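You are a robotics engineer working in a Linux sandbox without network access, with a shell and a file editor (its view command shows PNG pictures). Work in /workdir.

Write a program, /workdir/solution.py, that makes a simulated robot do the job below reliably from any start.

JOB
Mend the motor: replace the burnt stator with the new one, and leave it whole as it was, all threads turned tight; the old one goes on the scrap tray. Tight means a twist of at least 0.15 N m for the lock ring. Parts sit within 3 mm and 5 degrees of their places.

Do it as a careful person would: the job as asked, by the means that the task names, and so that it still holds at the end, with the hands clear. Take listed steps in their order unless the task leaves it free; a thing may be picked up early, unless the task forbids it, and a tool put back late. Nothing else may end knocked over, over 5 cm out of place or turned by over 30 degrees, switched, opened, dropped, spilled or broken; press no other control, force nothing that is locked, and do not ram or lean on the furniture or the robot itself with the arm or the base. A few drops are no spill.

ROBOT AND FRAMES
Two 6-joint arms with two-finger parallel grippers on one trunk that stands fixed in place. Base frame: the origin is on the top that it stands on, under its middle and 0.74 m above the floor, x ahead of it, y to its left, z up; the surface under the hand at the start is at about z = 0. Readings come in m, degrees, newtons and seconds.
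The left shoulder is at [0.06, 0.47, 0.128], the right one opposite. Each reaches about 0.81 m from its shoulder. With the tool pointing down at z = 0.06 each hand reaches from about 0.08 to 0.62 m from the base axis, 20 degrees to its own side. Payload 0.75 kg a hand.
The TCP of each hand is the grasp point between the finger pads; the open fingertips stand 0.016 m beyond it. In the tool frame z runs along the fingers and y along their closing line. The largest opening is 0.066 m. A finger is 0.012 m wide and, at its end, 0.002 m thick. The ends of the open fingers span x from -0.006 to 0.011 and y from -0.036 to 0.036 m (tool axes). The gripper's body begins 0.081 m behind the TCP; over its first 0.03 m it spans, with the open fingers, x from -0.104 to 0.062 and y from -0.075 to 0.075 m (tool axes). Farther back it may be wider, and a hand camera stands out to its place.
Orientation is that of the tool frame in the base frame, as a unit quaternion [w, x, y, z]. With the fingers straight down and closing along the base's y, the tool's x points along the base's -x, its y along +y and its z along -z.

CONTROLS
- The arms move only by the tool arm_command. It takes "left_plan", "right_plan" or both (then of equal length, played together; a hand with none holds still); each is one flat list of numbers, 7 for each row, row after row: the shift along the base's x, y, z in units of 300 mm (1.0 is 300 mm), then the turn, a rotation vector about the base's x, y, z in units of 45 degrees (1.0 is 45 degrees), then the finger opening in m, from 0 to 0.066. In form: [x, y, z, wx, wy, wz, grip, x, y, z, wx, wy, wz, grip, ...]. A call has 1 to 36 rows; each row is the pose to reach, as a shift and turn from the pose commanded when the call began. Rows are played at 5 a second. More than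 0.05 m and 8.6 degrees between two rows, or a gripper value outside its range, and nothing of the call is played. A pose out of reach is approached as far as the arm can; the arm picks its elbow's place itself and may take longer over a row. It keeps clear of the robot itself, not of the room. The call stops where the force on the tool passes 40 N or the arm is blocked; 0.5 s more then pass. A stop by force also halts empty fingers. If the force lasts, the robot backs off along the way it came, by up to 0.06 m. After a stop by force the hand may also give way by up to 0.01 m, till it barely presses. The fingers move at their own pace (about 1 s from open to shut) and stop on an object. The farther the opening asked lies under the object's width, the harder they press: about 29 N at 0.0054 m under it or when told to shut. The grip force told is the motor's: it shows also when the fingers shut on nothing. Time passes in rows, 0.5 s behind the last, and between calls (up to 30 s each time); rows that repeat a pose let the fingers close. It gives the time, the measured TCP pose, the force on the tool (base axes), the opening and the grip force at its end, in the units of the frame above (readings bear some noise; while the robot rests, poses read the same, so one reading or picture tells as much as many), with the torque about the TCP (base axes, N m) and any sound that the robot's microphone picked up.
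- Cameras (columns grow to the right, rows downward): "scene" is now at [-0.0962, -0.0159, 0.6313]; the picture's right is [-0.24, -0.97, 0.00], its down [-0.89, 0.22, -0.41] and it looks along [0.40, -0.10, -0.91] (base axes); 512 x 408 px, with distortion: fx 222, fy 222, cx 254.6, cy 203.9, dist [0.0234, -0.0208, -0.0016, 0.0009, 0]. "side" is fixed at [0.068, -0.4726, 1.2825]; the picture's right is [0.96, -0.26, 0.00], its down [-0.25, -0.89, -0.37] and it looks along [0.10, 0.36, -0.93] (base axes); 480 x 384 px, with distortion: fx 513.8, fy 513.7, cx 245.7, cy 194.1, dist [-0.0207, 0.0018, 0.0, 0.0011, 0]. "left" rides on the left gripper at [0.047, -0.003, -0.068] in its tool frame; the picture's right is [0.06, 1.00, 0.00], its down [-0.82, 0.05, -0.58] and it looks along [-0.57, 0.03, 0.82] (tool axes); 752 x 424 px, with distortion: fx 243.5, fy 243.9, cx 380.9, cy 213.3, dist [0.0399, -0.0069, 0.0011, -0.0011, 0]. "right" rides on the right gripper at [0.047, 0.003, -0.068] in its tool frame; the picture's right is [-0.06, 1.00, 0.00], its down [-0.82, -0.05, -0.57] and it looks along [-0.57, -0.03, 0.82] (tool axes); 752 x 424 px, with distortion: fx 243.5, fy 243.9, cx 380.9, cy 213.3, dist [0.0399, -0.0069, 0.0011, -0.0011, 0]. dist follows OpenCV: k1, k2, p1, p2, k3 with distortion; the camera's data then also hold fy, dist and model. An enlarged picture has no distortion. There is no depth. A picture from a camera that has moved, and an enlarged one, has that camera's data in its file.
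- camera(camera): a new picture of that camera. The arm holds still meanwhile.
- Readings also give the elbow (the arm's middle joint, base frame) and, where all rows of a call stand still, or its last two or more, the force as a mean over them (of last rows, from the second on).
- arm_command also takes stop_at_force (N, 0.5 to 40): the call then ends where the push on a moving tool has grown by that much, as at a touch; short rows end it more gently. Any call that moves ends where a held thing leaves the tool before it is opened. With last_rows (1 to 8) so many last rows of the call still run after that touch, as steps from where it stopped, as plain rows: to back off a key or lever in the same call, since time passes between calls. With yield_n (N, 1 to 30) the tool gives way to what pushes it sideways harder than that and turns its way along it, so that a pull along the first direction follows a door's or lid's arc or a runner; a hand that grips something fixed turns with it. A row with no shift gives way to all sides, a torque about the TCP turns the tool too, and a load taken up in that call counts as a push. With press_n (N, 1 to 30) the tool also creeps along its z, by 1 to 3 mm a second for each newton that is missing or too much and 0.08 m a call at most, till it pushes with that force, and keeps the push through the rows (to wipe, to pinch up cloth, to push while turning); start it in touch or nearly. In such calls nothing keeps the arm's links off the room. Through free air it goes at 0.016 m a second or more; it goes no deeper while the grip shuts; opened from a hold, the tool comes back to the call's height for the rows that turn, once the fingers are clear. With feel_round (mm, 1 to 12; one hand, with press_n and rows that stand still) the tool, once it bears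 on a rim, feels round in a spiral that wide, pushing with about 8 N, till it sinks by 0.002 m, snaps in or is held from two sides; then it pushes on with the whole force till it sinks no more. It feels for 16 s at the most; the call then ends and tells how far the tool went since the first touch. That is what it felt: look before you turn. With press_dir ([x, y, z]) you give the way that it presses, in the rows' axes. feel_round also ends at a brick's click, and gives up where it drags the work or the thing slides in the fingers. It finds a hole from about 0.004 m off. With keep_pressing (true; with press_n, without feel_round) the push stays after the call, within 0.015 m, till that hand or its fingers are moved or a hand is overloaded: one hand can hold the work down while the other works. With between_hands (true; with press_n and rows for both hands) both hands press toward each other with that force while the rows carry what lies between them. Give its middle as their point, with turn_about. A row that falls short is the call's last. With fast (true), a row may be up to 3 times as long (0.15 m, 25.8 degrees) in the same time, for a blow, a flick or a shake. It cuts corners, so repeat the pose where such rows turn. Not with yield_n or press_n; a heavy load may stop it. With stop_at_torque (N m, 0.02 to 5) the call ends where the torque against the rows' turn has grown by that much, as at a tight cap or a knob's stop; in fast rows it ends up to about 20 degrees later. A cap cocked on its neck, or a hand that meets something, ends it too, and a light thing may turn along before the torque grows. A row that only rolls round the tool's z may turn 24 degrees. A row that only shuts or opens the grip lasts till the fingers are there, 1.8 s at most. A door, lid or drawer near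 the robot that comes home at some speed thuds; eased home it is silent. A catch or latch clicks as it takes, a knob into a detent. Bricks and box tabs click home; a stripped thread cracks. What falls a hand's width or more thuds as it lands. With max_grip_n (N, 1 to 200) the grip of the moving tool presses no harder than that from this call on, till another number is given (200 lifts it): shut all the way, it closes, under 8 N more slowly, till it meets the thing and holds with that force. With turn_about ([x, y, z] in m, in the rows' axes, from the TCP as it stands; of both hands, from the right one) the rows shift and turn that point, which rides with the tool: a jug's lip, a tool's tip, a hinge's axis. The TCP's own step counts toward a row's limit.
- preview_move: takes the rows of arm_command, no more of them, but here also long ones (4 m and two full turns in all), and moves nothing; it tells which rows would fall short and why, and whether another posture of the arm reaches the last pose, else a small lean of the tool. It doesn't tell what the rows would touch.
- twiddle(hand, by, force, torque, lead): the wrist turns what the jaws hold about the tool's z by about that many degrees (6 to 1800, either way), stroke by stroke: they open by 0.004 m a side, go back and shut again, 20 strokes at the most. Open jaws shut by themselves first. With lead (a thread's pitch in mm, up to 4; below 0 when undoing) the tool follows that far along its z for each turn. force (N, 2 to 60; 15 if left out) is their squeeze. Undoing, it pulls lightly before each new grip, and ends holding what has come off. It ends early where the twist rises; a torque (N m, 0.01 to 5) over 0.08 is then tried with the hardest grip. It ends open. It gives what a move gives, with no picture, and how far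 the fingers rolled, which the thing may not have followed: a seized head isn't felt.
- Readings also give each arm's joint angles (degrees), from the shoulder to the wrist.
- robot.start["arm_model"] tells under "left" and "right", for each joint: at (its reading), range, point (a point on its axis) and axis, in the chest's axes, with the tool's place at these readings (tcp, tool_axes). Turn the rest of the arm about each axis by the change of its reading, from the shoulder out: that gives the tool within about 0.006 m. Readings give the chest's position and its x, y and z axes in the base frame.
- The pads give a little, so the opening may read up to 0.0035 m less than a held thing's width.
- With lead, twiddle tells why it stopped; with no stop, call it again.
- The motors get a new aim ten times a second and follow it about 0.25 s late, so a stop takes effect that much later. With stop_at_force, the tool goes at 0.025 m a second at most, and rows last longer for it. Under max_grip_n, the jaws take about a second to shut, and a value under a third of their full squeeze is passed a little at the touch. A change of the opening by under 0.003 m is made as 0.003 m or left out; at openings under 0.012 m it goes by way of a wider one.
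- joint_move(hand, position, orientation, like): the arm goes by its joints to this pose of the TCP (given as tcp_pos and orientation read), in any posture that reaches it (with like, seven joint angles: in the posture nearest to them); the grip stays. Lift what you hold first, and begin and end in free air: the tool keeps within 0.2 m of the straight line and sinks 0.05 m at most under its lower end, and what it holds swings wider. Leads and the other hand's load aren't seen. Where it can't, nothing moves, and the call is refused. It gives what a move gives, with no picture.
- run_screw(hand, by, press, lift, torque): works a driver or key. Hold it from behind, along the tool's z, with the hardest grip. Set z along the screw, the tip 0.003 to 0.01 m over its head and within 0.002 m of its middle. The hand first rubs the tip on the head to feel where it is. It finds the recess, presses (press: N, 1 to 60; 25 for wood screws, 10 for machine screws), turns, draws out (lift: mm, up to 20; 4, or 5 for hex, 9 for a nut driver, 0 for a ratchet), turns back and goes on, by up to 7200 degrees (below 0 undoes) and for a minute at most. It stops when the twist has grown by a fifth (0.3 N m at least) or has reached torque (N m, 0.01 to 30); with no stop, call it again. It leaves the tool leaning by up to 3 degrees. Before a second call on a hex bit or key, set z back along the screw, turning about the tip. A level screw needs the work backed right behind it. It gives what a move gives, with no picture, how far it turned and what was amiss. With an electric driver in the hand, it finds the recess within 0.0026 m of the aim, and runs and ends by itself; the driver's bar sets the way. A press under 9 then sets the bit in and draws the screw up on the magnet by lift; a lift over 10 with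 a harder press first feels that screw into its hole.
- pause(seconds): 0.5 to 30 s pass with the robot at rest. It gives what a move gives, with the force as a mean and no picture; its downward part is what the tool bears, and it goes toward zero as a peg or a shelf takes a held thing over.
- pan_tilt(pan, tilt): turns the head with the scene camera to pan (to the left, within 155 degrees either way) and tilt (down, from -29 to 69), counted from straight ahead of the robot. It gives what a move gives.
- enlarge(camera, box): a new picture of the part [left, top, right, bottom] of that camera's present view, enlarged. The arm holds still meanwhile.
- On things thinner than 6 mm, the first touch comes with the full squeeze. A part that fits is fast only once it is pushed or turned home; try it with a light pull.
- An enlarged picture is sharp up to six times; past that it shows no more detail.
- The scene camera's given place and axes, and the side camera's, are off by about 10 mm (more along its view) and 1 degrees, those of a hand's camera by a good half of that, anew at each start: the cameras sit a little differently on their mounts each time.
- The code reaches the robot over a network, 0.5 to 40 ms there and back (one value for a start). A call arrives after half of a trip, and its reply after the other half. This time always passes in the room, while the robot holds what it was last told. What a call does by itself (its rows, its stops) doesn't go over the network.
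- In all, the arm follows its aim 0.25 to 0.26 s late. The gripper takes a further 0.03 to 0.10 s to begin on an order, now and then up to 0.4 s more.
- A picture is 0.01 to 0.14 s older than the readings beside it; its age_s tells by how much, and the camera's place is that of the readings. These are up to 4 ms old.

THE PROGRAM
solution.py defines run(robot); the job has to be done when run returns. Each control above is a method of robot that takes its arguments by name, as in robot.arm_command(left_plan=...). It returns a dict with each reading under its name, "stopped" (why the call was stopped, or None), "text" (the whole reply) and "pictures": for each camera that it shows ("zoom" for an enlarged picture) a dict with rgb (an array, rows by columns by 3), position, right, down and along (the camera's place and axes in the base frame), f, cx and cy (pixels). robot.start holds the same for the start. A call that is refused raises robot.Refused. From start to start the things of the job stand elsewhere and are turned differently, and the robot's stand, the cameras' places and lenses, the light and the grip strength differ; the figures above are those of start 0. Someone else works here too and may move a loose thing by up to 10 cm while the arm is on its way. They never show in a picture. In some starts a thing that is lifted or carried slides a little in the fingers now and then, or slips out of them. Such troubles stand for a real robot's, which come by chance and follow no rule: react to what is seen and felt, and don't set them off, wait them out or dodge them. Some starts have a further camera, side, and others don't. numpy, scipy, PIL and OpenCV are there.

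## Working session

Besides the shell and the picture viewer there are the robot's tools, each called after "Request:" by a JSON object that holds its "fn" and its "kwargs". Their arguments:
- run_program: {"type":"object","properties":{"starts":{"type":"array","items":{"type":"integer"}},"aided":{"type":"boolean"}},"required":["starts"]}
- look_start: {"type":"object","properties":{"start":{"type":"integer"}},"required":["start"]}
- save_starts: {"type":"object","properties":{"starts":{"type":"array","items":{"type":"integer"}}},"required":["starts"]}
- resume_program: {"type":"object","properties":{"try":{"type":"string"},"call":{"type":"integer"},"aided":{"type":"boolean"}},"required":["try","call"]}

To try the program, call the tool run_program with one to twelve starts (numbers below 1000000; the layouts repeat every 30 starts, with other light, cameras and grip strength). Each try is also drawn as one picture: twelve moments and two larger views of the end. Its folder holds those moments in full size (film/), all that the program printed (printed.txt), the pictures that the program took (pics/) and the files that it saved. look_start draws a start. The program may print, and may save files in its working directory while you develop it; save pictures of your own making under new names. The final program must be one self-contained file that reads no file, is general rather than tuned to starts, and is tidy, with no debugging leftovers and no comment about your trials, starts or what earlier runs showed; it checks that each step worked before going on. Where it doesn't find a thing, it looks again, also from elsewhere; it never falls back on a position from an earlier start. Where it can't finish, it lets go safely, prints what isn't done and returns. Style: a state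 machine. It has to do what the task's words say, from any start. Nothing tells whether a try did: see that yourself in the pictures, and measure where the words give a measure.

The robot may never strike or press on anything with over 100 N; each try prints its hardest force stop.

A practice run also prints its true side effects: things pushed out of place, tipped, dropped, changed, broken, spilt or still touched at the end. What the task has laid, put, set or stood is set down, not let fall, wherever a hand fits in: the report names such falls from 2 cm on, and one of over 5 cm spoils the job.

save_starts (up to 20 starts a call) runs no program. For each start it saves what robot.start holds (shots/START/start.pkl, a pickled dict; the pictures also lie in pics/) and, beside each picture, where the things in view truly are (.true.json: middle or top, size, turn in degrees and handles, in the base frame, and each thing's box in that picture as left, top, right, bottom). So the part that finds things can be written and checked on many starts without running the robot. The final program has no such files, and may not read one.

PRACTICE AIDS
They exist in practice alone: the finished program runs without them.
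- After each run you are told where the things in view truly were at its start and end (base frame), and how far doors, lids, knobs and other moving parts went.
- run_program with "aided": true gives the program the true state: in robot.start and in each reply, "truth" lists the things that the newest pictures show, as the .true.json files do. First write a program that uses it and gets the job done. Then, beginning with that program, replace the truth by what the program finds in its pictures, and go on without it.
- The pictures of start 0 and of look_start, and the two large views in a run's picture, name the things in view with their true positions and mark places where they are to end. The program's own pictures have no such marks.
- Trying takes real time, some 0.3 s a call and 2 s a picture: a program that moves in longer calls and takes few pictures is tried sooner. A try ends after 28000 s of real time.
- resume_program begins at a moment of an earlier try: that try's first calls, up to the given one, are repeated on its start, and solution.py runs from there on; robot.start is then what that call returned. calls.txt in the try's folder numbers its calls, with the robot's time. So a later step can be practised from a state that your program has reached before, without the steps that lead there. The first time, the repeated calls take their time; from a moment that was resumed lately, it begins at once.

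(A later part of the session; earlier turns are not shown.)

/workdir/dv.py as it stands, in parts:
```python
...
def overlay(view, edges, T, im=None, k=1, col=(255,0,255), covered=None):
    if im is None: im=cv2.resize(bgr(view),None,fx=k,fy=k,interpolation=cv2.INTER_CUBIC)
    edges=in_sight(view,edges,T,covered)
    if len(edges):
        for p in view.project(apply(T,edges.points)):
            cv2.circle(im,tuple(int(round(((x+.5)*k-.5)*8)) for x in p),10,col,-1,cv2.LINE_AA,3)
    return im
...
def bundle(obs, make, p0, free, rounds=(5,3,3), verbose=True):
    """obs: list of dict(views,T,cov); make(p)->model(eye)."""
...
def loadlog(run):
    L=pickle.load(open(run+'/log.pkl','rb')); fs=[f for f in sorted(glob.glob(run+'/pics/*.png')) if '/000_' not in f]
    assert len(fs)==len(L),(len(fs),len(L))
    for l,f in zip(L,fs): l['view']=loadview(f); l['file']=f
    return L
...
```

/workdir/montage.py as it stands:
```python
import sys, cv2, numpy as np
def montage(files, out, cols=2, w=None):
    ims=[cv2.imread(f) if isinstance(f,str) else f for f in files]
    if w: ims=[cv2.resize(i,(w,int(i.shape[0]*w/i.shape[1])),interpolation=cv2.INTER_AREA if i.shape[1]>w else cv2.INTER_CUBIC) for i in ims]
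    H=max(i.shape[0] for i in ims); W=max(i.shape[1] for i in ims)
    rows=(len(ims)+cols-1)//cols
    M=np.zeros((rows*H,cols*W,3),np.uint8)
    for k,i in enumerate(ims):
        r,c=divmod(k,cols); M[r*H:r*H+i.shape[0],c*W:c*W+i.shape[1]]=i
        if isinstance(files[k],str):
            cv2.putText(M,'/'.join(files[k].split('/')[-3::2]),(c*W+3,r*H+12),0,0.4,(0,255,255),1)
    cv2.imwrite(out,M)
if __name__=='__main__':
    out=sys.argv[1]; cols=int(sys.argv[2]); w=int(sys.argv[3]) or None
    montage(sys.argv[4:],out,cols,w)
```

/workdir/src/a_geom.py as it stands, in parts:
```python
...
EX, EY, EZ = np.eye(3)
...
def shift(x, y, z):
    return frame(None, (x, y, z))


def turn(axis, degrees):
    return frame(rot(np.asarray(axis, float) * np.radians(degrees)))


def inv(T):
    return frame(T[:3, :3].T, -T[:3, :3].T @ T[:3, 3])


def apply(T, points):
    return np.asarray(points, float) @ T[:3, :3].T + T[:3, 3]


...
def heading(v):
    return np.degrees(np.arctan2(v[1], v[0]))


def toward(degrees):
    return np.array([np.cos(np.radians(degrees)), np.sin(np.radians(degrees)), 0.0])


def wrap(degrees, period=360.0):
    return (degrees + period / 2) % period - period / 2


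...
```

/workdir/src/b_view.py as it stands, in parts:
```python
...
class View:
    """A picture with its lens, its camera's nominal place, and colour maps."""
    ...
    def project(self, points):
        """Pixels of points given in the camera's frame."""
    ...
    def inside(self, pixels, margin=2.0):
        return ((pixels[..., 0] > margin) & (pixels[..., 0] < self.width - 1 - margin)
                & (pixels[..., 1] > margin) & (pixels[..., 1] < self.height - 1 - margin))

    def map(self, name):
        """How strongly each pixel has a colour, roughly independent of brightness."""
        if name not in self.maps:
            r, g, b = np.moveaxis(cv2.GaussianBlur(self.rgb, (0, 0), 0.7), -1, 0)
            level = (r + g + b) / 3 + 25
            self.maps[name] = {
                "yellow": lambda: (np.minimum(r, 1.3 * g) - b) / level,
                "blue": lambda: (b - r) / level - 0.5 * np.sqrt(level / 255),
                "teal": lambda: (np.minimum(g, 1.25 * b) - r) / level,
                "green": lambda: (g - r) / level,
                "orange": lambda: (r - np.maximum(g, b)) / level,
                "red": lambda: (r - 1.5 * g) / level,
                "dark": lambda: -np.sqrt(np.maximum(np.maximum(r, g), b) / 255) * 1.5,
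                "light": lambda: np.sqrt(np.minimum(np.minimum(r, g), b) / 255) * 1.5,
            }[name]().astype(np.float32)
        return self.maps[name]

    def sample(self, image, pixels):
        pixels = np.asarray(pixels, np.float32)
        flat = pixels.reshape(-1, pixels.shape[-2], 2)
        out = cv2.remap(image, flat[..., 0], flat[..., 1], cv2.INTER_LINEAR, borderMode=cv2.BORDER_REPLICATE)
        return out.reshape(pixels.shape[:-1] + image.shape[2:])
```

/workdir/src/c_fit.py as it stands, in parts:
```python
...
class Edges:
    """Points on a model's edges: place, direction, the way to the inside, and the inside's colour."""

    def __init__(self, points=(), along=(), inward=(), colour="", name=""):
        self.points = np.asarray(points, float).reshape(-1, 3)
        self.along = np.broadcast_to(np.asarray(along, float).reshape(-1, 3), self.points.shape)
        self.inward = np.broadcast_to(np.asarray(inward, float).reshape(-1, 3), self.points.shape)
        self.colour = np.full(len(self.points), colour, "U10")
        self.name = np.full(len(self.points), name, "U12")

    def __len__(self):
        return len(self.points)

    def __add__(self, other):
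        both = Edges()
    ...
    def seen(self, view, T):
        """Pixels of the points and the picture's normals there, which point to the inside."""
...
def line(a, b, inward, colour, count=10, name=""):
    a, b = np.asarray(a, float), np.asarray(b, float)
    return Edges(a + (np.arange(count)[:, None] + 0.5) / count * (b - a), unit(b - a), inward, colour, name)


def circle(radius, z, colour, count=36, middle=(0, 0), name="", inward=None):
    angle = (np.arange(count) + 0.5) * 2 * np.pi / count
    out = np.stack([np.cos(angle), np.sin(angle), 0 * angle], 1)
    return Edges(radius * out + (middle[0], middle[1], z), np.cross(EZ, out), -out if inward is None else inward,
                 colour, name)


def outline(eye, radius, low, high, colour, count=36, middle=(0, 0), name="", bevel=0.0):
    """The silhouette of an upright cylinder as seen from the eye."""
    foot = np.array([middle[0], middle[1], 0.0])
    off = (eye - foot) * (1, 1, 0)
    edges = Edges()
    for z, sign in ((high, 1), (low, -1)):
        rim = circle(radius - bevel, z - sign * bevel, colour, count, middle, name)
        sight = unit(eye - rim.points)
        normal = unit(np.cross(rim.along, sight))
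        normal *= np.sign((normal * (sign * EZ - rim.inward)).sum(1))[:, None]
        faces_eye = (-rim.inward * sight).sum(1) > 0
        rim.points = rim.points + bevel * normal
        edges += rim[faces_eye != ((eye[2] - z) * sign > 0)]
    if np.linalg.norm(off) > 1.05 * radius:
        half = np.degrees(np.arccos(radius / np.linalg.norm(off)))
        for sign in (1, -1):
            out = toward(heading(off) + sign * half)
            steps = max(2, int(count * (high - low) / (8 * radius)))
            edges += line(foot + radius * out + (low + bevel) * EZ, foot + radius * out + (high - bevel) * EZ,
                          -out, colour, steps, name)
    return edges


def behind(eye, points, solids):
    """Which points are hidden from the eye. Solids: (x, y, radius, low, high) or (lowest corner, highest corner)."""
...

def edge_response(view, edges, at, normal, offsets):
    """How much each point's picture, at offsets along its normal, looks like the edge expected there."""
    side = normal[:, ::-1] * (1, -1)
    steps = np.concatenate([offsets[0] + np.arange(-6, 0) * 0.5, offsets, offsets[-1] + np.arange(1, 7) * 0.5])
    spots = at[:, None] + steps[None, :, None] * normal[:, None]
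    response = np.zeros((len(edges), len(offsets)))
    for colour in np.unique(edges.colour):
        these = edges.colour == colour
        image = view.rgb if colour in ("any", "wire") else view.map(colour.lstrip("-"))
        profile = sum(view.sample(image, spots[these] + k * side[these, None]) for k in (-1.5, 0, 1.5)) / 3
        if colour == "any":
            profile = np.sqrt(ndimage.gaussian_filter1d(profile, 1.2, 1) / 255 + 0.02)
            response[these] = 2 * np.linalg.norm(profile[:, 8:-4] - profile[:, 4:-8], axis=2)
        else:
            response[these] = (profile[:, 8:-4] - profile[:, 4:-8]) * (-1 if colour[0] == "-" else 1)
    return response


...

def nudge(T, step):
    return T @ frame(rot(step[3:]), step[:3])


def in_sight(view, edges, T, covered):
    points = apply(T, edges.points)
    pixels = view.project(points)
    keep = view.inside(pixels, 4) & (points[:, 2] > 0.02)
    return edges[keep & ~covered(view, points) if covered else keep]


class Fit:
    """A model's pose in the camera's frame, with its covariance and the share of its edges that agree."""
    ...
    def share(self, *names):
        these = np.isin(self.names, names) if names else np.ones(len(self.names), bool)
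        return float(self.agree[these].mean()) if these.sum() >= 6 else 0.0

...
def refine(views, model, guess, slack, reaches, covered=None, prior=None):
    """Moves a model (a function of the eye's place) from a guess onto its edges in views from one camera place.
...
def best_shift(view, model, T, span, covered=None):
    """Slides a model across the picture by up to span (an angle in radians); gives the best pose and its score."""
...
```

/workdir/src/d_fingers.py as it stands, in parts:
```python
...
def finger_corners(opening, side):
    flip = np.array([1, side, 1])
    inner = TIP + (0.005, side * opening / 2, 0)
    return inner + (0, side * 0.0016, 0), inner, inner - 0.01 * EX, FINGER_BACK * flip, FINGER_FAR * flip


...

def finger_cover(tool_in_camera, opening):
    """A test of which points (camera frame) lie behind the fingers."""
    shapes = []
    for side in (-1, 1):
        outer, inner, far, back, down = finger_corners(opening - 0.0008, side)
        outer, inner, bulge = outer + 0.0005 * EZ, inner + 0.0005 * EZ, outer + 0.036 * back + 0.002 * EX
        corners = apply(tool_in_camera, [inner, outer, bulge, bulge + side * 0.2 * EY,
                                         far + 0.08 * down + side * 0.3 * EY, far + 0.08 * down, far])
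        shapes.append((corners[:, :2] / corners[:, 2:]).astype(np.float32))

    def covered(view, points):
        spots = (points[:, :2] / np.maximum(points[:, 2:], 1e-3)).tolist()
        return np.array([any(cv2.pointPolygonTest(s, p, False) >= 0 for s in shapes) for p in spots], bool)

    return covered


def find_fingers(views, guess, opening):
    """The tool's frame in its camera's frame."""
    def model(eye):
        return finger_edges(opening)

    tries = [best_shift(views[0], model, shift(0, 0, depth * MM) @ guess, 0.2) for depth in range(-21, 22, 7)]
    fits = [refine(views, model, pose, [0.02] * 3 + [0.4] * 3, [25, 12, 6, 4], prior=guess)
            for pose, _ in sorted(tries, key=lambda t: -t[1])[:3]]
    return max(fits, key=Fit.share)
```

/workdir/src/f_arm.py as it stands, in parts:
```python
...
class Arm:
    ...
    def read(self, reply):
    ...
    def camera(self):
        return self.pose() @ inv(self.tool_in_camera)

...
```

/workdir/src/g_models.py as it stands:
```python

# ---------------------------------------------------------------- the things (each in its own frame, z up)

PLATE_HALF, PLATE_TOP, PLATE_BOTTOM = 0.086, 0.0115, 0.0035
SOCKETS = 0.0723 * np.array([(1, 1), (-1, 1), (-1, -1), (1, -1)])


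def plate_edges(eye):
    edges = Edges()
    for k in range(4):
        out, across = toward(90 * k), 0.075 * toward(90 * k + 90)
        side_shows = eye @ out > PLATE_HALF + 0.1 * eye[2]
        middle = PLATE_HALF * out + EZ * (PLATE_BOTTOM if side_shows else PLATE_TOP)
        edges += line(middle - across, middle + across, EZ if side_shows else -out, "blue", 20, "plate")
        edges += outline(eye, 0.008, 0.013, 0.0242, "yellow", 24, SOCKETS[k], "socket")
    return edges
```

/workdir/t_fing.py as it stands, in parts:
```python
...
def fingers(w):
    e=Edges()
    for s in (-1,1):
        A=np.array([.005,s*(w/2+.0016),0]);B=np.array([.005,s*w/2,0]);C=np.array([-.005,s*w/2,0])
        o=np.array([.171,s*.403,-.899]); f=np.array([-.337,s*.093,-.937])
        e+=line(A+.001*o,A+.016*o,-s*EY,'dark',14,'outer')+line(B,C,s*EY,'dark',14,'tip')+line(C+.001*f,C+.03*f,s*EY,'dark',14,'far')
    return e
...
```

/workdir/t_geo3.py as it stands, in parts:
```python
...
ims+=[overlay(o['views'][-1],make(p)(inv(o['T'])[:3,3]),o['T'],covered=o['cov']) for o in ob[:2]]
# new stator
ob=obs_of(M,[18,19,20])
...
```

View /workdir/v/a.png

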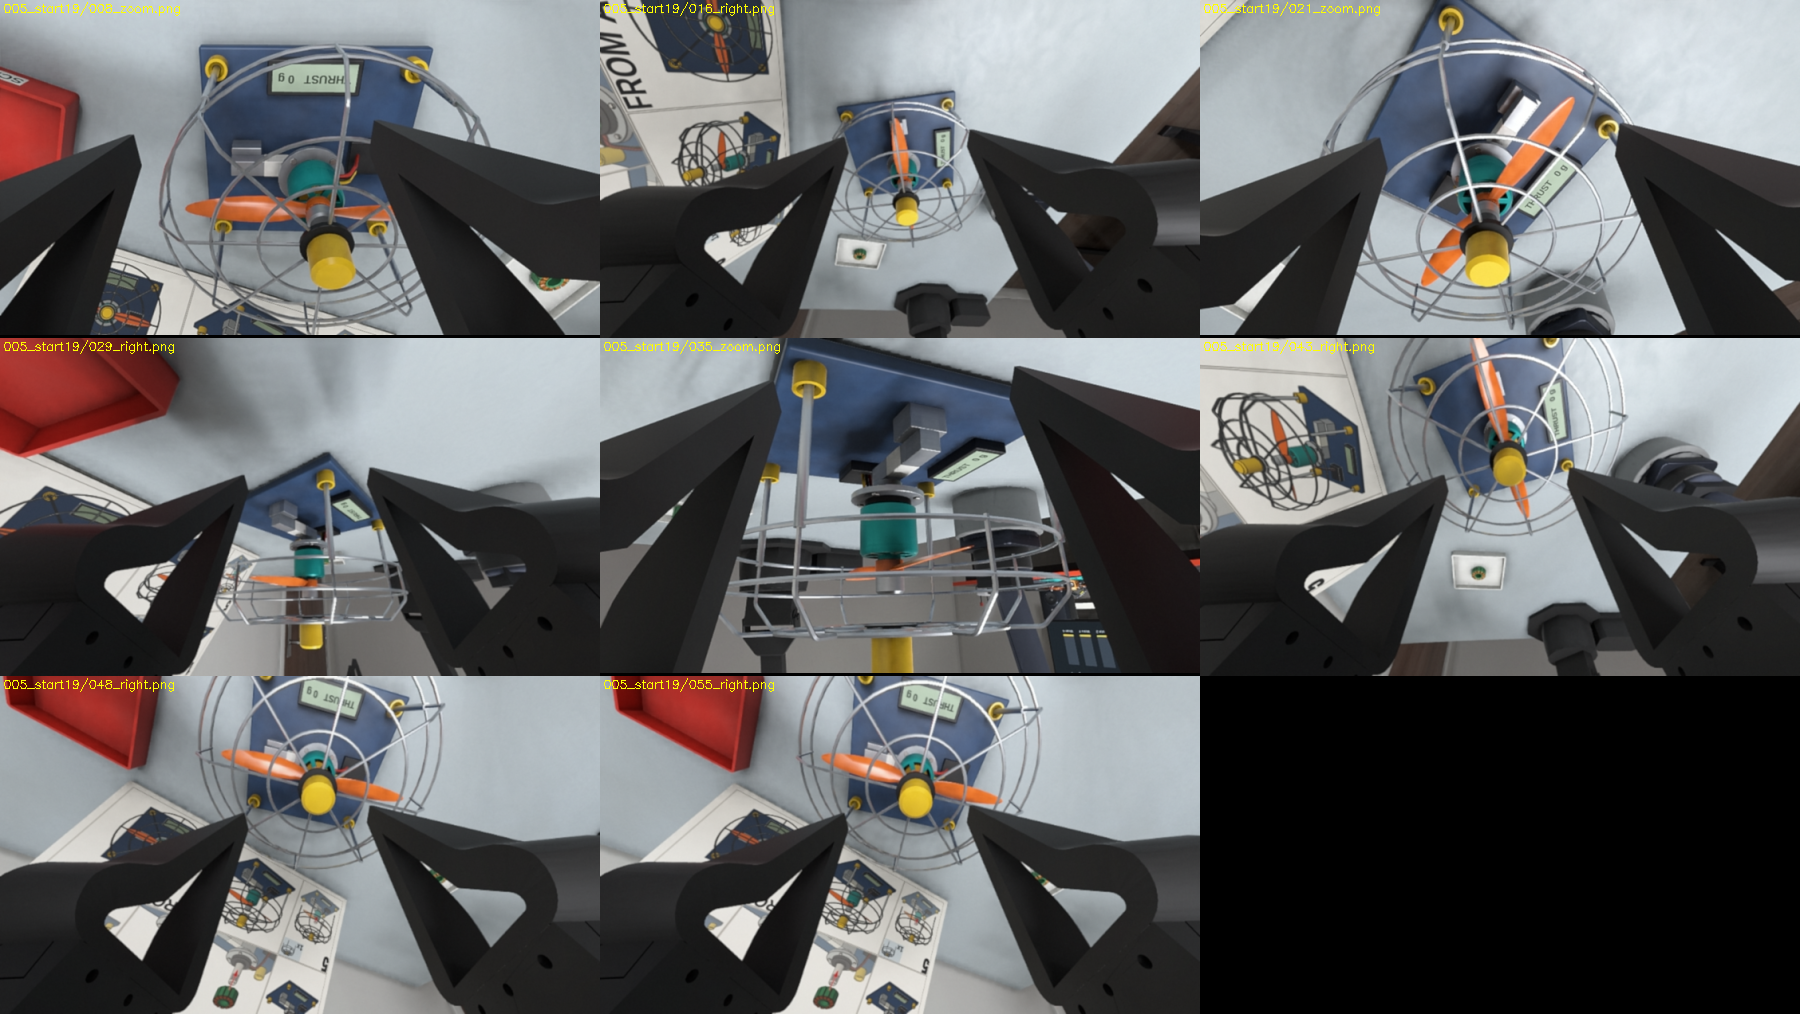

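```bash
cd /workdir; python3 - <<'EOF'
s=open('src/c_fit.py').read()
s=s.replace('''    """Points on a model's edges: place, direction, the way to the inside, and the inside's colour."""

    def __init__(self, points=(), along=(), inward=(), colour="", name=""):''','''    """Points on a model's edges: place, direction, the way to the inside, and the inside's colour.

    The colour "any" takes an edge of any colours; "wire" is the middle line of a wire of some radius.
    """

    def __init__(self, points=(), along=(), inward=(), colour="", name=""):''')
s=s.replace('''        self.name = np.full(len(self.points), name, "U12")
''','''        self.name = np.full(len(self.points), name, "U12")
        self.radius = np.zeros(len(self.points))
''')
a=s.index('def edge_response'); b=s.index('def nudge')
s=s[:a]+'''def profile(view, image, at, normal, offsets):
    """The picture along each point's normal, smoothed a little along the edge."""
    spots, side = at[:, None] + offsets[..., None] * normal[:, None], normal[:, None, ::-1] * (1, -1)
    return sum(view.sample(image, spots + k * side) for k in (-1.5, 0, 1.5)) / 3


def edge_response(view, colour, at, normal, offsets):
    """How much the picture, at offsets along each point's normal, looks like an edge with that colour inside."""
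    image = view.map(colour.lstrip("-"))
    change = profile(view, image, at, normal, offsets + 1) - profile(view, image, at, normal, offsets - 1)
    return np.linalg.norm(change, axis=2) if colour == "any" else -change if colour[0] == "-" else change


def find_edges(view, edges, T, reach):
    """For each point: the pixel where the nearest clear edge was found, the normal, and how clear it is."""
    at, normal = edges.seen(view, T)
    offsets = np.arange(-np.ceil(reach), np.ceil(reach) + 0.1, 0.5)
    response, wire = np.zeros((len(edges), len(offsets))), edges.colour == "wire"
    for colour in np.unique(edges.colour[~wire]):
        these = edges.colour == colour
        response[these] = edge_response(view, colour, at[these], normal[these], offsets)
    if wire.any():
        half = np.maximum(edges.radius * view.focal[0] / apply(T, edges.points)[:, 2], 1.3)[wire, None]
        sides = [edge_response(view, "any", at[wire], normal[wire], offsets + k * half) for k in (-1, 1)]
        response[wire] = np.sqrt(sides[0] * sides[1])
    peak = (response[:, 1:-1] >= response[:, :-2]) & (response[:, 1:-1] > response[:, 2:])
    merit = np.sqrt(np.maximum(response[:, 1:-1], 0)) * peak * np.exp(-0.5 * (offsets[1:-1] / reach) ** 2)
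    best = merit.argmax(1) + 1
    clear = np.clip((response[np.arange(len(edges)), best] - 0.03) / 0.07, 0, 1) * (merit.max(1) > 0)
    at = at + offsets[best, None] * normal
    return at + (edge_middle(view, at, normal) * ~wire)[:, None] * normal, normal, clear


def edge_middle(view, at, normal):
    """How far along the normal the raw colour is half way from one side's to the other's."""
    steps = np.arange(-3, 3.1, 0.5)
    colours = profile(view, view.rgb, at, normal, steps)
    change = colours[:, -3:].mean(1) - colours[:, :3].mean(1)
    slope = np.maximum(((colours[:, 2:] - colours[:, :-2]) * change[:, None]).sum(2), 0) ** 2 + 1e-6
    return (slope * steps[1:-1]).sum(1) / slope.sum(1)


'''+s[b:]
s=s.replace('''def outline(eye''','''def wire(edges, radius):
    edges.radius[:] = radius
    return edges


def outline(eye''')
s=s.replace('''response, wire = np.zeros((len(edges), len(offsets))), edges.colour == "wire"''','''response, wires = np.zeros((len(edges), len(offsets))), edges.colour == "wire"''').replace('~wire]','~wires]').replace('if wire.any','if wires.any').replace('[wire, None]','[wires, None]').replace('at[wire], normal[wire]','at[wires], normal[wires]').replace('response[wire]','response[wires]').replace('* ~wire)','* ~wires)')
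open('src/c_fit.py','w').write(s)
s=open('src/b_view.py').read()
s=s.replace('''                "yellow":''','''                "any": lambda: 2 * np.sqrt(np.stack([r, g, b], -1) / 255 + 0.02),
                "yellow":''')
open('src/b_view.py','w').write(s)
EOF
cat > t_geo4.py <<'EOF'
from dv import *
L=loadlog('runs/005_start19'); _,Ts,tic=pickle.load(open('geo19.pkl','rb')); cov=finger_cover(tic,.0659)
obs=[];i=1
while i<len(L):
    vs=[L[i]['view']]; i+=1
    if i<len(L) and L[i]['box'] is not None: vs.append(L[i]['view']); i+=1
    obs.append(dict(views=vs,T=Ts[len(obs)][0],cov=cov))
obs=obs[:10]
def make(p):
    def m(eye):
        e=plate_edges(eye)+outline(eye,.0188,.06,.089,'teal',48,name='bell',bevel=.001)
        e+=outline(eye,p['kr'],p['kb'],p['kt'],'yellow',48,name='knob',bevel=.001)
        for n,r,z in (('r1',p['r1'],p['z1']),('r2',p['r2'],p['z2']),('r3',p['r3'],p['z3']),('r4',p['r4'],p['z4'])):
            e+=wire(circle(r,z,'wire',int(r*700)*0+48,name=n),W)
        for k in range(8):
            o=toward(45*k)
            e+=wire(line(.02*o+p['zs']*EZ,.075*o+p['zs']*EZ,toward(45*k+90),'wire',10,'spoke'),W)
            if k%2: e+=wire(line(p['rl']*o+.027*EZ,p['rl']*o+.08*EZ,toward(45*k+90),'wire',14,'leg'),WL)
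        return e[~behind(eye,e.points,[(0,0,.0175,.061,.088),(0,0,.016,.132,.136),(0,0,.011,.138,.156)])]
    return m
p=dict(kr=.012,kb=.1373,kt=.1578,r1=.102,z1=.083,r2=.102,z2=.111,r3=.085,z3=.134,r4=.042,z4=.134,zs=.134,rl=.1022)
W,WL=.0013,.0027
p=bundle(obs,make,p,list(p),rounds=(30,20,15,10,6,4,3))
for W,WL in ((.001,.002),(.0012,.0023),(.0014,.0026),(.0016,.0029)):
    print(W,WL); bundle(obs,make,p,list(p),rounds=(6,))
W,WL=.0013,.0025
ims=[cv2.resize(overlay(o['views'][-1],make(p)(inv(o['T'])[:3,3]),o['T'],covered=cov),(752,424)) for o in [obs[k] for k in (0,3,6,8)]]
cv2.imwrite('v/a.png',np.vstack([np.hstack(ims[k:k+2]) for k in (0,2)]))
EOF
python3 t_geo4.py
```

```text
{'kr': '12.07+-0.03', 'kb': '136.80+-0.10', 'kt': '157.29+-0.10', 'r1': '102.07+-0.05', 'z1': '88.88+-0.06', 'r2': '102.12+-0.06', 'z2': '110.88+-0.07', 'r3': '83.91+-0.10', 'z3': '133.78+-0.09', 'r4': '40.03+-0.03', 'z4': '133.08+-0.07', 'zs': '132.97+-0.07', 'rl': '102.27+-0.05'}
{'bell': (0.64, 0.65), 'knob': (0.9, 0.3), 'leg': (0.94, 0.49), 'plate': (0.75, 0.3), 'r1': (0.95, 0.49), 'r2': (0.95, 0.49), 'r3': (0.42, 0.99), 'r4': (0.95, 0.25), 'socket': (0.82, 0.44), 'spoke': (0.93, 0.49)}
0.001 0.002
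{'kr': '12.07+-0.03', 'kb': '136.77+-0.10', 'kt': '157.27+-0.10', 'r1': '102.06+-0.05', 'z1': '88.89+-0.07', 'r2': '102.09+-0.06', 'z2': '110.97+-0.07', 'r3': '83.68+-0.09', 'z3': '133.70+-0.09', 'r4': '40.01+-0.04', 'z4': '133.07+-0.07', 'zs': '132.98+-0.07', 'rl': '102.15+-0.07'}
{'bell': (0.63, 0.68), 'knob': (0.91, 0.3), 'leg': (0.89, 0.43), 'plate': (0.75, 0.3), 'r1': (0.94, 0.45), 'r2': (0.93, 0.44), 'r3': (0.43, 1.0), 'r4': (0.94, 0.41), 'socket': (0.82, 0.44), 'spoke': (0.92, 0.45)}
0.0012 0.0023
{'kr': '12.07+-0.03', 'kb': '136.78+-0.10', 'kt': '157.28+-0.10', 'r1': '102.07+-0.05', 'z1': '88.90+-0.07', 'r2': '102.09+-0.06', 'z2': '110.92+-0.07', 'r3': '83.69+-0.10', 'z3': '133.77+-0.09', 'r4': '40.02+-0.03', 'z4': '133.08+-0.07', 'zs': '132.96+-0.07', 'rl': '102.22+-0.06'}
{'bell': (0.63, 0.67), 'knob': (0.9, 0.3), 'leg': (0.93, 0.47), 'plate': (0.75, 0.3), 'r1': (0.95, 0.46), 'r2': (0.95, 0.43), 'r3': (0.44, 0.97), 'r4': (0.95, 0.43), 'socket': (0.82, 0.44), 'spoke': (0.93, 0.47)}
0.0014 0.0026
{'kr': '12.07+-0.03', 'kb': '136.79+-0.10', 'kt': '157.29+-0.10', 'r1': '102.08+-0.05', 'z1': '88.86+-0.06', 'r2': '102.13+-0.06', 'z2': '110.85+-0.07', 'r3': '83.80+-0.10', 'z3': '133.78+-0.09', 'r4': '40.04+-0.03', 'z4': '133.05+-0.07', 'zs': '132.93+-0.07', 'rl': '102.26+-0.05'}
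{'bell': (0.63, 0.66), 'knob': (0.9, 0.3), 'leg': (0.94, 0.43), 'plate': (0.75, 0.3), 'r1': (0.93, 0.46), 'r2': (0.95, 0.43), 'r3': (0.43, 0.97), 'r4': (0.95, 0.39), 'socket': (0.82, 0.44), 'spoke': (0.93, 0.45)}
0.0016 0.0029
{'kr': '12.07+-0.03', 'kb': '136.82+-0.10', 'kt': '157.31+-0.10', 'r1': '102.07+-0.05', 'z1': '88.85+-0.06', 'r2': '102.11+-0.06', 'z2': '110.84+-0.07', 'r3': '83.74+-0.10', 'z3': '133.74+-0.09', 'r4': '40.03+-0.04', 'z4': '133.06+-0.07', 'zs': '132.95+-0.07', 'rl': '102.29+-0.05'}
{'bell': (0.64, 0.65), 'knob': (0.9, 0.3), 'leg': (0.94, 0.45), 'plate': (0.75, 0.3), 'r1': (0.92, 0.46), 'r2': (0.92, 0.45), 'r3': (0.43, 0.99), 'r4': (0.92, 0.43), 'socket': (0.83, 0.44), 'spoke': (0.91, 0.45)}
```

View /workdir/v/a.png

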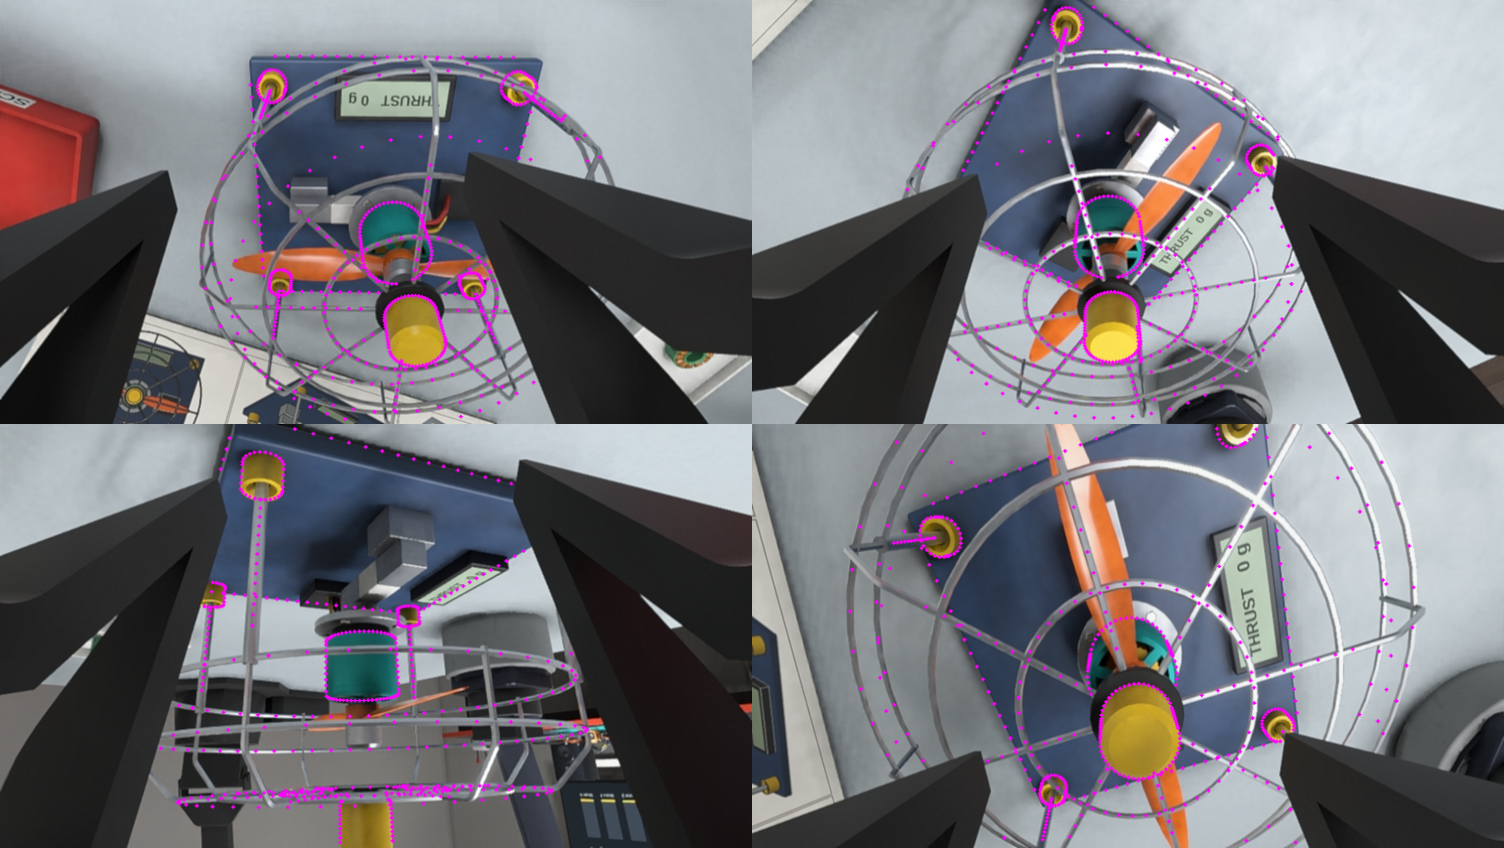

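```bash
cd /workdir; mkdir -p old; cp -r src old/src_explore; cp devhelp.py old/; python3 - <<'EOF'
s=open('src/b_view.py').read()
s=s.replace('''                "orange": lambda: (r - np.maximum(g, b)) / level,
''','''                "orange": lambda: np.minimum(r - g, 1.5 * (g - b)) / level,
                "coil": lambda: (np.minimum(np.maximum(r, g), 1.5 * g) - b) / level,
''')
s=s.replace('''        pixels = np.asarray(pixels, np.float32)
        flat = pixels.reshape(-1, pixels.shape[-2], 2)
''','''        flat = np.asarray(pixels, np.float32).reshape(-1, pixels.shape[-2], 2)
''')
open('src/b_view.py','w').write(s)
s=open('src/d_fingers.py').read()
a=s.index('def finger_cover'); b=s.index('def find_fingers')
s=s[:a]+'''def finger_cover(tool_in_camera, opening):
    """A test of which points (camera frame) lie behind the fingers."""
    scale, size = 400, 1600
    canvas = np.zeros((size, size), np.uint8)

    def spots(points):
        return np.round(points[..., :2] / np.maximum(points[..., 2:], 1e-3) * scale + size / 2)

    for side in (-1, 1):
        outer, inner, far, back, down = finger_corners(opening - 0.0008, side)
        outer, inner, bulge = outer + 0.0005 * EZ, inner + 0.0005 * EZ, outer + 0.036 * back + 0.002 * EX
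        corners = apply(tool_in_camera, [inner, outer, bulge, bulge + side * 0.2 * EY,
                                         far + 0.08 * down + side * 0.3 * EY, far + 0.08 * down, far])
        cv2.fillPoly(canvas, [spots(corners).astype(np.int32)], 1)

    def covered(points):
        index = np.clip(spots(points), 0, size - 1).astype(int)
        return canvas[index[..., 1], index[..., 0]] > 0

    return covered


'''+s[b:]
open('src/d_fingers.py','w').write(s)
s=open('src/c_fit.py').read()
s=s.replace("keep & ~covered(view, points) if covered","keep & ~covered(points) if covered")
open('src/c_fit.py','w').write(s)
EOF
git init -q 2>/dev/null; rm src/g_models.py
cat > src/g_things.py <<'EOF'


# ---------------------------------------------------------------- the things, each in its own frame with z up

TUBE_TOP = 0.0873


class Thing:
    """Something to be found in pictures and kept clear of."""

    name = ""
    period = 0              # degrees of turn after which its edges look the same; 0 if it is round
    mark = ("", 0.0, 0.0)   # colour, radius and height of the patch that it is searched by
    solids = ()             # what hides other things from a camera
    bulk = ()               # upright cylinders (x, y, radius, low, high) that the hands keep clear of

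    def __init__(self):
        self.pose = None

    def edges(self, eye):
        raise NotImplementedError

    def model(self, eye):
        edges = self.edges(eye)
        return edges[~behind(eye, edges.points, self.solids)]

    def cloud(self):
        """Points on its underside."""
        return np.concatenate([circle(k * r, low, "", 6 + int(200 * k * r), (x, y)).points
                               for x, y, r, low, _ in self.bulk for k in (1.0, 0.6, 0.2)[:1 + 2 * (r > 0.05)]])

    def box(self):
        _, radius, height = self.mark
        return [(x, y, height + z) for x in (-radius, radius) for y in (-radius, radius) for z in (-radius, radius)]


def square(eye, half, low, high, colour, name):
    """The silhouette of a flat square box."""
    edges = Edges()
    for k in range(4):
        out, across = toward(90 * k), 0.87 * half * toward(90 * k + 90)
        side_shows = eye @ out > half + 0.1 * eye[2] * (low > 0)
        middle = half * out + EZ * (low if side_shows else high)
        edges += line(middle - across, middle + across, EZ if side_shows else -out, colour, 20, name)
    return edges


CORNERS = 0.0723 * np.array([(1, 1), (-1, 1), (-1, -1), (1, -1)])


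class Stand(Thing):
    name, period, mark = "thrust stand", 90, ("blue", 0.086, 0.01)
    solids = [(0, 0, 0.0235, 0.052, 0.054), (0, 0, 0.015, 0.055, 0.059), (0, 0, 0.0055, 0.059, 0.085)]
    bulk = [(0, 0, 0.095, 0, 0.016), (0, 0, 0.025, 0, TUBE_TOP), (0, 0, 0.065, 0, 0.05),
            *[(x, y, 0.02, 0, 0.025) for x, y in CORNERS]]

    def edges(self, eye):
        edges = square(eye, 0.086, 0.0035, 0.0115, "blue", "plate")
        for corner in CORNERS:
            edges += outline(eye, 0.008, 0.013, 0.0242, "yellow", 24, corner, "socket")
        edges += outline(eye, 0.0248, 0.051, 0.055, "-blue", 48, name="flange")
        return edges + circle(0.0029, 0.0863, "dark", 16, name="hole")


class ScrapTray(Thing):
    name, period, mark = "scrap tray", 90, ("red", 0.06, 0.014)
    bulk = [(0, 0, 0.085, 0, 0.028)]
    floor = 0.004

    def edges(self, eye):
        return square(eye, 0.06, 0.0, 0.028, "red", "rim")


class Part(Thing):
    """A part of the motor. Its origin is the middle of its underside."""

    seat = 0.0              # height of its origin on the stand
    entry = TUBE_TOP        # the height from which down the stand guides it
    push = 12.0             # the force that takes it home (N)
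    grip = (0.0, 0.0)       # height of the fingertips on it, and its width there
    sides = None            # the hand's yaws from which it is taken; None for any
    tilts = (0, 10, 15, 20)
    pattern = None          # repeat (degrees), radii and height of the orange pattern that tells its turn

    def __init__(self, mounted=True):
        super().__init__()
        self.mounted, self.home_yaw = mounted, 0.0


class Guard(Part):
    name, period, mark = "wire guard", 90, ("yellow", 0.012, 0.137)
    seat, entry, push, grip, sides = 0.012, 0.0242, 25.0, (0.128, 0.024), (45, 135, 225, 315)
    solids = [(0, 0, 0.016, 0.12, 0.124), (0, 0, 0.011, 0.126, 0.144)]
    bulk = [(0, 0, 0.104, 0.075, 0.123), (0, 0, 0.016, 0.119, 0.146), *[(x, y, 0.003, 0, 0.1) for x, y in CORNERS]]

    def edges(self, eye):
        edges = outline(eye, 0.012, 0.1248, 0.1453, "yellow", 48, name="knob", bevel=0.001)
        for radius, z in ((0.1021, 0.0769), (0.1021, 0.0989), (0.07, 0.121), (0.04, 0.121)):
            edges += wire(circle(radius, z, "wire", 48, name="cage"), 0.0013)
        for k in range(8):
            out, across = toward(45 * k), toward(45 * k + 90)
            edges += wire(line(0.02 * out + 0.121 * EZ, 0.08 * out + 0.121 * EZ, across, "wire", 10, "cage"), 0.0013)
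            if k % 2:
                edges += wire(line(0.1022 * out + 0.006 * EZ, 0.1022 * out + 0.07 * EZ, across, "wire", 20, "leg"),
                              0.0025)
        return edges

    def box(self):
        return [(x, y, z) for x, y in CORNERS for z in (0, 0.146)]


class Rotor(Part):
    name, mark = "rotor", ("teal", 0.0188, 0.018)
    seat, push, grip, sides, tilts = 0.06, 25.0, (0.0445, 0.018), (90, 270), (0, -8, 8)
    pattern = (180, np.linspace(0.025, 0.08, 12), 0.039)
    solids = [(0, 0, 0.0175, 0.001, 0.028), (0, 0, 0.008, 0.03, 0.052), ((-0.085, -0.007, 0.036), (0.085, 0.007, 0.042))]
    bulk = [(0, 0, 0.019, 0, 0.054), *[(x, 0, 0.011, 0.034, 0.044) for x in np.arange(-0.08, 0.081, 0.02)]]

    def edges(self, eye):
        return (outline(eye, 0.0188, 0.0, 0.0292, "teal", 64, name="bell", bevel=0.001)
                + outline(eye, 0.009, 0.043, 0.0534, "any", 32, name="nut", bevel=0.001))

    def box(self):
        return [(x, y, z) for x in (-0.02, 0.02) for y in (-0.02, 0.02) for z in (0, 0.055)]


class Ring(Part):
    name, mark = "lock ring", ("yellow", 0.012, 0.006)
    seat, push, grip, tilts = 0.0772, 8.0, (0.002, 0.024), (0,)
    solids = [(0, 0, 0.0108, 0.0005, 0.008)]
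    bulk = [(0, 0, 0.012, 0, 0.009)]

    def edges(self, eye):
        return (outline(eye, 0.0119, 0.0, 0.0088, "yellow", 56, name="rim")
                + circle(0.0061, 0.0088, "any", 24, name="bore"))


class NewStator(Part):
    name, mark = "new stator", ("coil", 0.0153, 0.01)
    seat, grip = 0.0622, (0.005, 0.0305)
    pattern = (30, np.linspace(0.0095, 0.013, 5), 0.0135)
    solids = [(0, 0, 0.0135, 0.002, 0.0125)]
    bulk = [(0, 0, 0.016, 0, 0.015)]

    def edges(self, eye):
        return (outline(eye, 0.0153, 0.0017, 0.0133, "green", 72, name="teeth")
                + circle(0.00835, 0.015, "green", 36, name="hub") + circle(0.0063, 0.015, "any", 24, name="bore"))


class OldStator(NewStator):
    name, mark, pattern = "burnt stator", ("dark", 0.0153, 0.008), None

    def edges(self, eye):
        return outline(eye, 0.0153, 0.0017, 0.0133, "dark", 72, name="teeth")


class SparesTray(Thing):
    name, bulk = "spares tray", [(0, 0, 0.078, 0, 0.013)]


# ---------------------------------------------------------------- finding things in pictures

def hidden_by(things, camera, covered=None):
    """A test of which points (camera frame) lie behind these things, or are covered otherwise."""
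    def hidden(points):
        flat = points.reshape(-1, 3)
        out = np.zeros(len(flat), bool) if covered is None else covered(flat)
        for thing in things:
            T = inv(thing.pose) @ camera
            out = out | behind(T[:3, 3], apply(T, flat), thing.solids)
        return out.reshape(points.shape[:-1])

    return hidden


def sweep(view, camera, thing, centre, span, covered=None, count=4):
    """Places on the level of centre, within span of it, where a picture shows the thing's colour patch."""
    colour, radius, height = thing.mark
    step = np.clip(radius / 3, 0.004, 0.012)
    grid = np.stack(np.meshgrid(*[np.arange(-s, s + 1e-6, step) for s in span], [height], indexing="ij"), -1)[:, :, 0]
    means = []
    for ring in (0.65, 1.65):
        points = apply(inv(camera), (centre + grid)[:, :, None] + circle(ring * radius, 0, "", 12).points)
        pixels = view.project(points)
        valid = view.inside(pixels) & (points[..., 2] > 0.02) & (True if covered is None else ~covered(points))
        means.append(((view.sample(view.map(colour), pixels) * valid).sum(2) / np.maximum(valid.sum(2), 1),
                      valid.mean(2)))
    score = (means[0][0] - means[1][0]) * np.minimum(1, 2 * np.minimum(means[0][1], means[1][1])) ** 2
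    peaks = (score == ndimage.maximum_filter(score, int(2 * radius / step) + 1)) & (score > max(0.04, score.max() / 4))
    return (centre + grid[peaks] - height * EZ)[np.argsort(-score[peaks])[:count]]


def align(views, camera, thing, place, yaw, slack, covered=None):
    """The best fit of a thing that stands upright near a place; its turn is kept near yaw where it looks the same."""
    yaws = yaw + (np.arange(-thing.period / 2, thing.period / 2, 9) if thing.period else np.zeros(1))
    distance = np.linalg.norm(place - camera[:3, 3])
    reach = 1000 * np.clip(0.3 * thing.mark[1], 0.005, 0.009) / distance
    tries = []
    for y in yaws:
        guess = inv(camera) @ shift(*place) @ turn(EZ, y)
        for scale in (0.94, 1.0, 1.06):
            scaled = shift(*((scale - 1) * apply(guess, thing.mark[2] * EZ))) @ guess
            pose, score = best_shift(views[-1], thing.model, scaled, 0.5 * thing.mark[1] / distance, covered)
            rough = refine(views[-1:], thing.model, pose, slack, [reach, reach / 2], covered, guess)
            tries.append((rough.share() + score, rough.pose, guess))
    return max((refine(views, thing.model, pose, slack, [reach, reach / 2, reach / 4, 4], covered, guess)
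                for _, pose, guess in sorted(tries, key=lambda t: -t[0])[:3]), key=Fit.share)


def pattern_turn(view, thing, T, covered=None):
    """By how many degrees a part's orange pattern is turned from its x axis; None if it can't be made out."""
    period, radii, height = thing.pattern
    points = apply(T, [circle(radius, height, "", 360).points for radius in radii])
    pixels = view.project(points)
    valid = view.inside(pixels) & (True if covered is None else ~covered(points))
    orange = np.clip(view.sample(view.map("orange"), pixels), 0, 0.5) * valid
    folded = orange.reshape(-1, period).sum(0) / np.maximum(valid.reshape(-1, period).sum(0), len(radii) / 2)
    if folded.max() - folded.min() < 0.08:
        return None
    weight = np.maximum(folded - (0.65 * folded.max() + 0.35 * folded.min()), 0)
    return np.angle((weight * np.exp(2j * np.pi * (np.arange(period) + 0.5) / period)).sum()) * period / (2 * np.pi)
EOF
cat > t_scene.py <<'EOF'
from dv import *
import time
def truth(i): return {t['name']:t for t in json.load(open(f'shots/{i}/pics/000_scene.true.json'))['things'] if 'centre' in t}
for i in range(20):
    v=View(pickle.load(open(f'shots/{i}/start.pkl','rb'))['pictures']['scene']); T=truth(i); out=f'{i:2d}'
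    for th,n in ((Stand(),'thrust stand'),(ScrapTray(),'scrap tray'),(NewStator(),'new stator')):
        t0=time.time(); c=sweep(v,v.pose,th,np.array([.3,0,0]),(.3,.55)); tr=np.array(T[n]['centre'])
        out+=f' | {n[:5]} '+' '.join(f'{np.linalg.norm((p-tr)[:2])*1000:.0f}' for p in c)
        if th.period:
            for p in c[:2]:
                f=align([v],v.pose,th,p,0,[.02,.02,.01,1,1,10]); W=v.pose@f.pose
                out+=f' [{f.share():.2f} {((W[:3,3]-tr*[1,1,0])*1000).round(0)} {wrap(heading(W[:3,0])-T[n]["yaw"],90):.1f}]'
        out+=f' {time.time()-t0:.1f}s'
    print(out)
EOF
python3 t_scene.py
```

```text
 0 | thrus 37 140 273 504 [0.72 [21.  1. -1.] -0.7] [0.25 [ 18. -80.  -2.] -2.7] 1.5s | scrap 45 [0.91 [ 25.  -3. -10.] -0.0] 0.3s | new s 235 217 205 281 0.1s
 1 | thrus 55 109 341 425 [0.74 [-13.  10.  -0.] -0.2] [0.26 [100. -80.  -3.] -0.4] 1.6s | scrap 4 [1.00 [-11.   7. -10.] -0.3] 0.3s | new s 269 16 236 359 0.0s
 2 | thrus 45 298 584 232 [0.74 [11. 12. -3.] -0.6] [0.24 [ 198. -160.   -4.] 4.4] 1.4s | scrap 35 [1.00 [ 16.  11. -11.] -0.3] 0.2s | new s 210 148 281 481 0.0s
 3 | thrus 34 515 212 232 [0.73 [ 0. -0. 18.] -0.3] [0.15 [-119. -511.    9.] 3.3] 1.4s | scrap 43 [0.90 [ 6. -3.  8.] -0.5] 0.2s | new s 239 186 166 13 0.0s
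 4 | thrus 44 232 531 430 [0.76 [ 3. -6. -8.] -0.5] [0.26 [ 158. -130.    5.] 2.3] 1.5s | scrap 19 [1.00 [  4. -11. -18.] -0.8] 0.2s | new s 220 175 329 411 0.0s
 5 | thrus 41 399 200 366 [0.77 [ 4.  2. 12.] -0.6] [0.11 [-101. -371.   -5.] -28.3] 1.5s | scrap 32 [0.99 [ 8. -5.  1.] -0.5] 0.2s | new s 299 236 356 209 0.1s
 6 | thrus 36 324 200 290 [0.75 [-3. 12.  7.] 1.2] [0.27 [ 231. -156.   -9.] 28.3] 1.4s | scrap 26 [0.89 [ 7. 10. -5.] 0.6] 0.2s | new s 330 272 397 495 0.0s
 7 | thrus 65 210 125 560 [0.34 [-23.  -0.  -6.] -0.2] [0.24 [188. -91. -11.] 18.2] 1.5s | scrap 22 [1.00 [ 11.   3. -15.] -0.2] 0.3s | new s 198 256 159 373 0.1s
 8 | thrus 39 201 417 540 [0.76 [ -3. -13.   2.] -0.5] [0.19 [ 102. -189.   -5.] 19.7] 1.4s | scrap 40 [1.00 [ -3. -19.  -3.] -0.6] 0.3s | new s 284 334 200 232 0.0s
 9 | thrus 67 207 391 354 [0.32 [-21.  13.  10.] -9.9] [0.26 [ 145. -108.   -0.] 34.1] 1.5s | scrap 24 [1.00 [ 1. -6. -6.] 0.9] 0.3s | new s 297 225 355 482 0.0s
10 | thrus 121 57 331 184 [0.32 [-25. -65. -14.] -3.6] [0.75 [-20. -11. -20.] 1.0] 1.5s | scrap 12 [1.00 [-15. -13. -25.] 0.6] 0.2s | new s 252 188 300 549 0.0s
11 | thrus 42 146 577 403 [0.76 [ 1. -4.  3.] 0.4] [0.26 [  91. -103.   11.] 6.1] 1.4s | scrap 33 [1.00 [11. -9. -8.] 0.8] 0.2s | new s 289 319 263 492 0.0s
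12 | thrus 42 562 426 202 [0.81 [ -3. -12.  -1.] 0.4] [0.15 [-125. -565.    7.] 21.5] 1.3s | scrap 21 [0.99 [ -0. -14.  -7.] -0.0] 0.2s | new s 216 246 169 150 0.1s
13 | thrus 43 219 312 387 [0.75 [ 12. -10. -13.] 0.6] [0.28 [ 149. -114.   -8.] -41.0] 1.4s | scrap 27 [0.89 [ 17. -13. -21.] -0.3] 0.3s | new s 262 193 326 300 0.0s
14 | thrus 34 195 583 450 [0.73 [19. -1. -7.] 0.7] [0.33 [140. -98.  12.] -12.4] 1.3s | scrap 41 [1.00 [ 28.  -4. -10.] 0.1] 0.2s | new s 247 324 286 395 0.0s
15 | thrus 7 269 441 451 [0.72 [-11.  -9.  12.] -0.4] [0.14 [  89. -198.   -5.] 10.0] 1.4s | scrap 35 [1.00 [ -8. -17.   1.] -0.9] 0.2s | new s 289 355 220 247 0.1s
16 | thrus 60 457 547 320 [0.34 [-3. -6. -3.] -9.5] [0.09 [ -93. -403.   -2.] -8.0] 1.5s | scrap 27 [1.00 [ 13.  -2. -16.] -1.1] 0.3s | new s 237 293 273 173 0.0s
17 | thrus 22 177 414 385 [0.76 [-11.  -2.  -2.] -0.3] [0.25 [  80. -117.   -5.] 0.1] 1.4s | scrap 25 [0.99 [ -7.  -8. -11.] -1.0] 0.2s | new s 297 278 355 294 0.0s
18 | thrus 16 247 239 399 [0.75 [11. -0.  2.] -0.1] [0.26 [ 241. -170.   11.] 28.9] 1.5s | scrap 31 [1.00 [18. -5. -6.] -0.7] 0.3s | new s 255 215 233 307 0.1s
19 | thrus 36 232 377 241 [0.74 [-8. -7. 12.] -0.7] [0.36 [ 163. -130.   -3.] -16.4] 1.4s | scrap 12 [1.00 [ -5. -12.   9.] 0.1] 0.2s | new s 322 381 255 414 0.0s
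```

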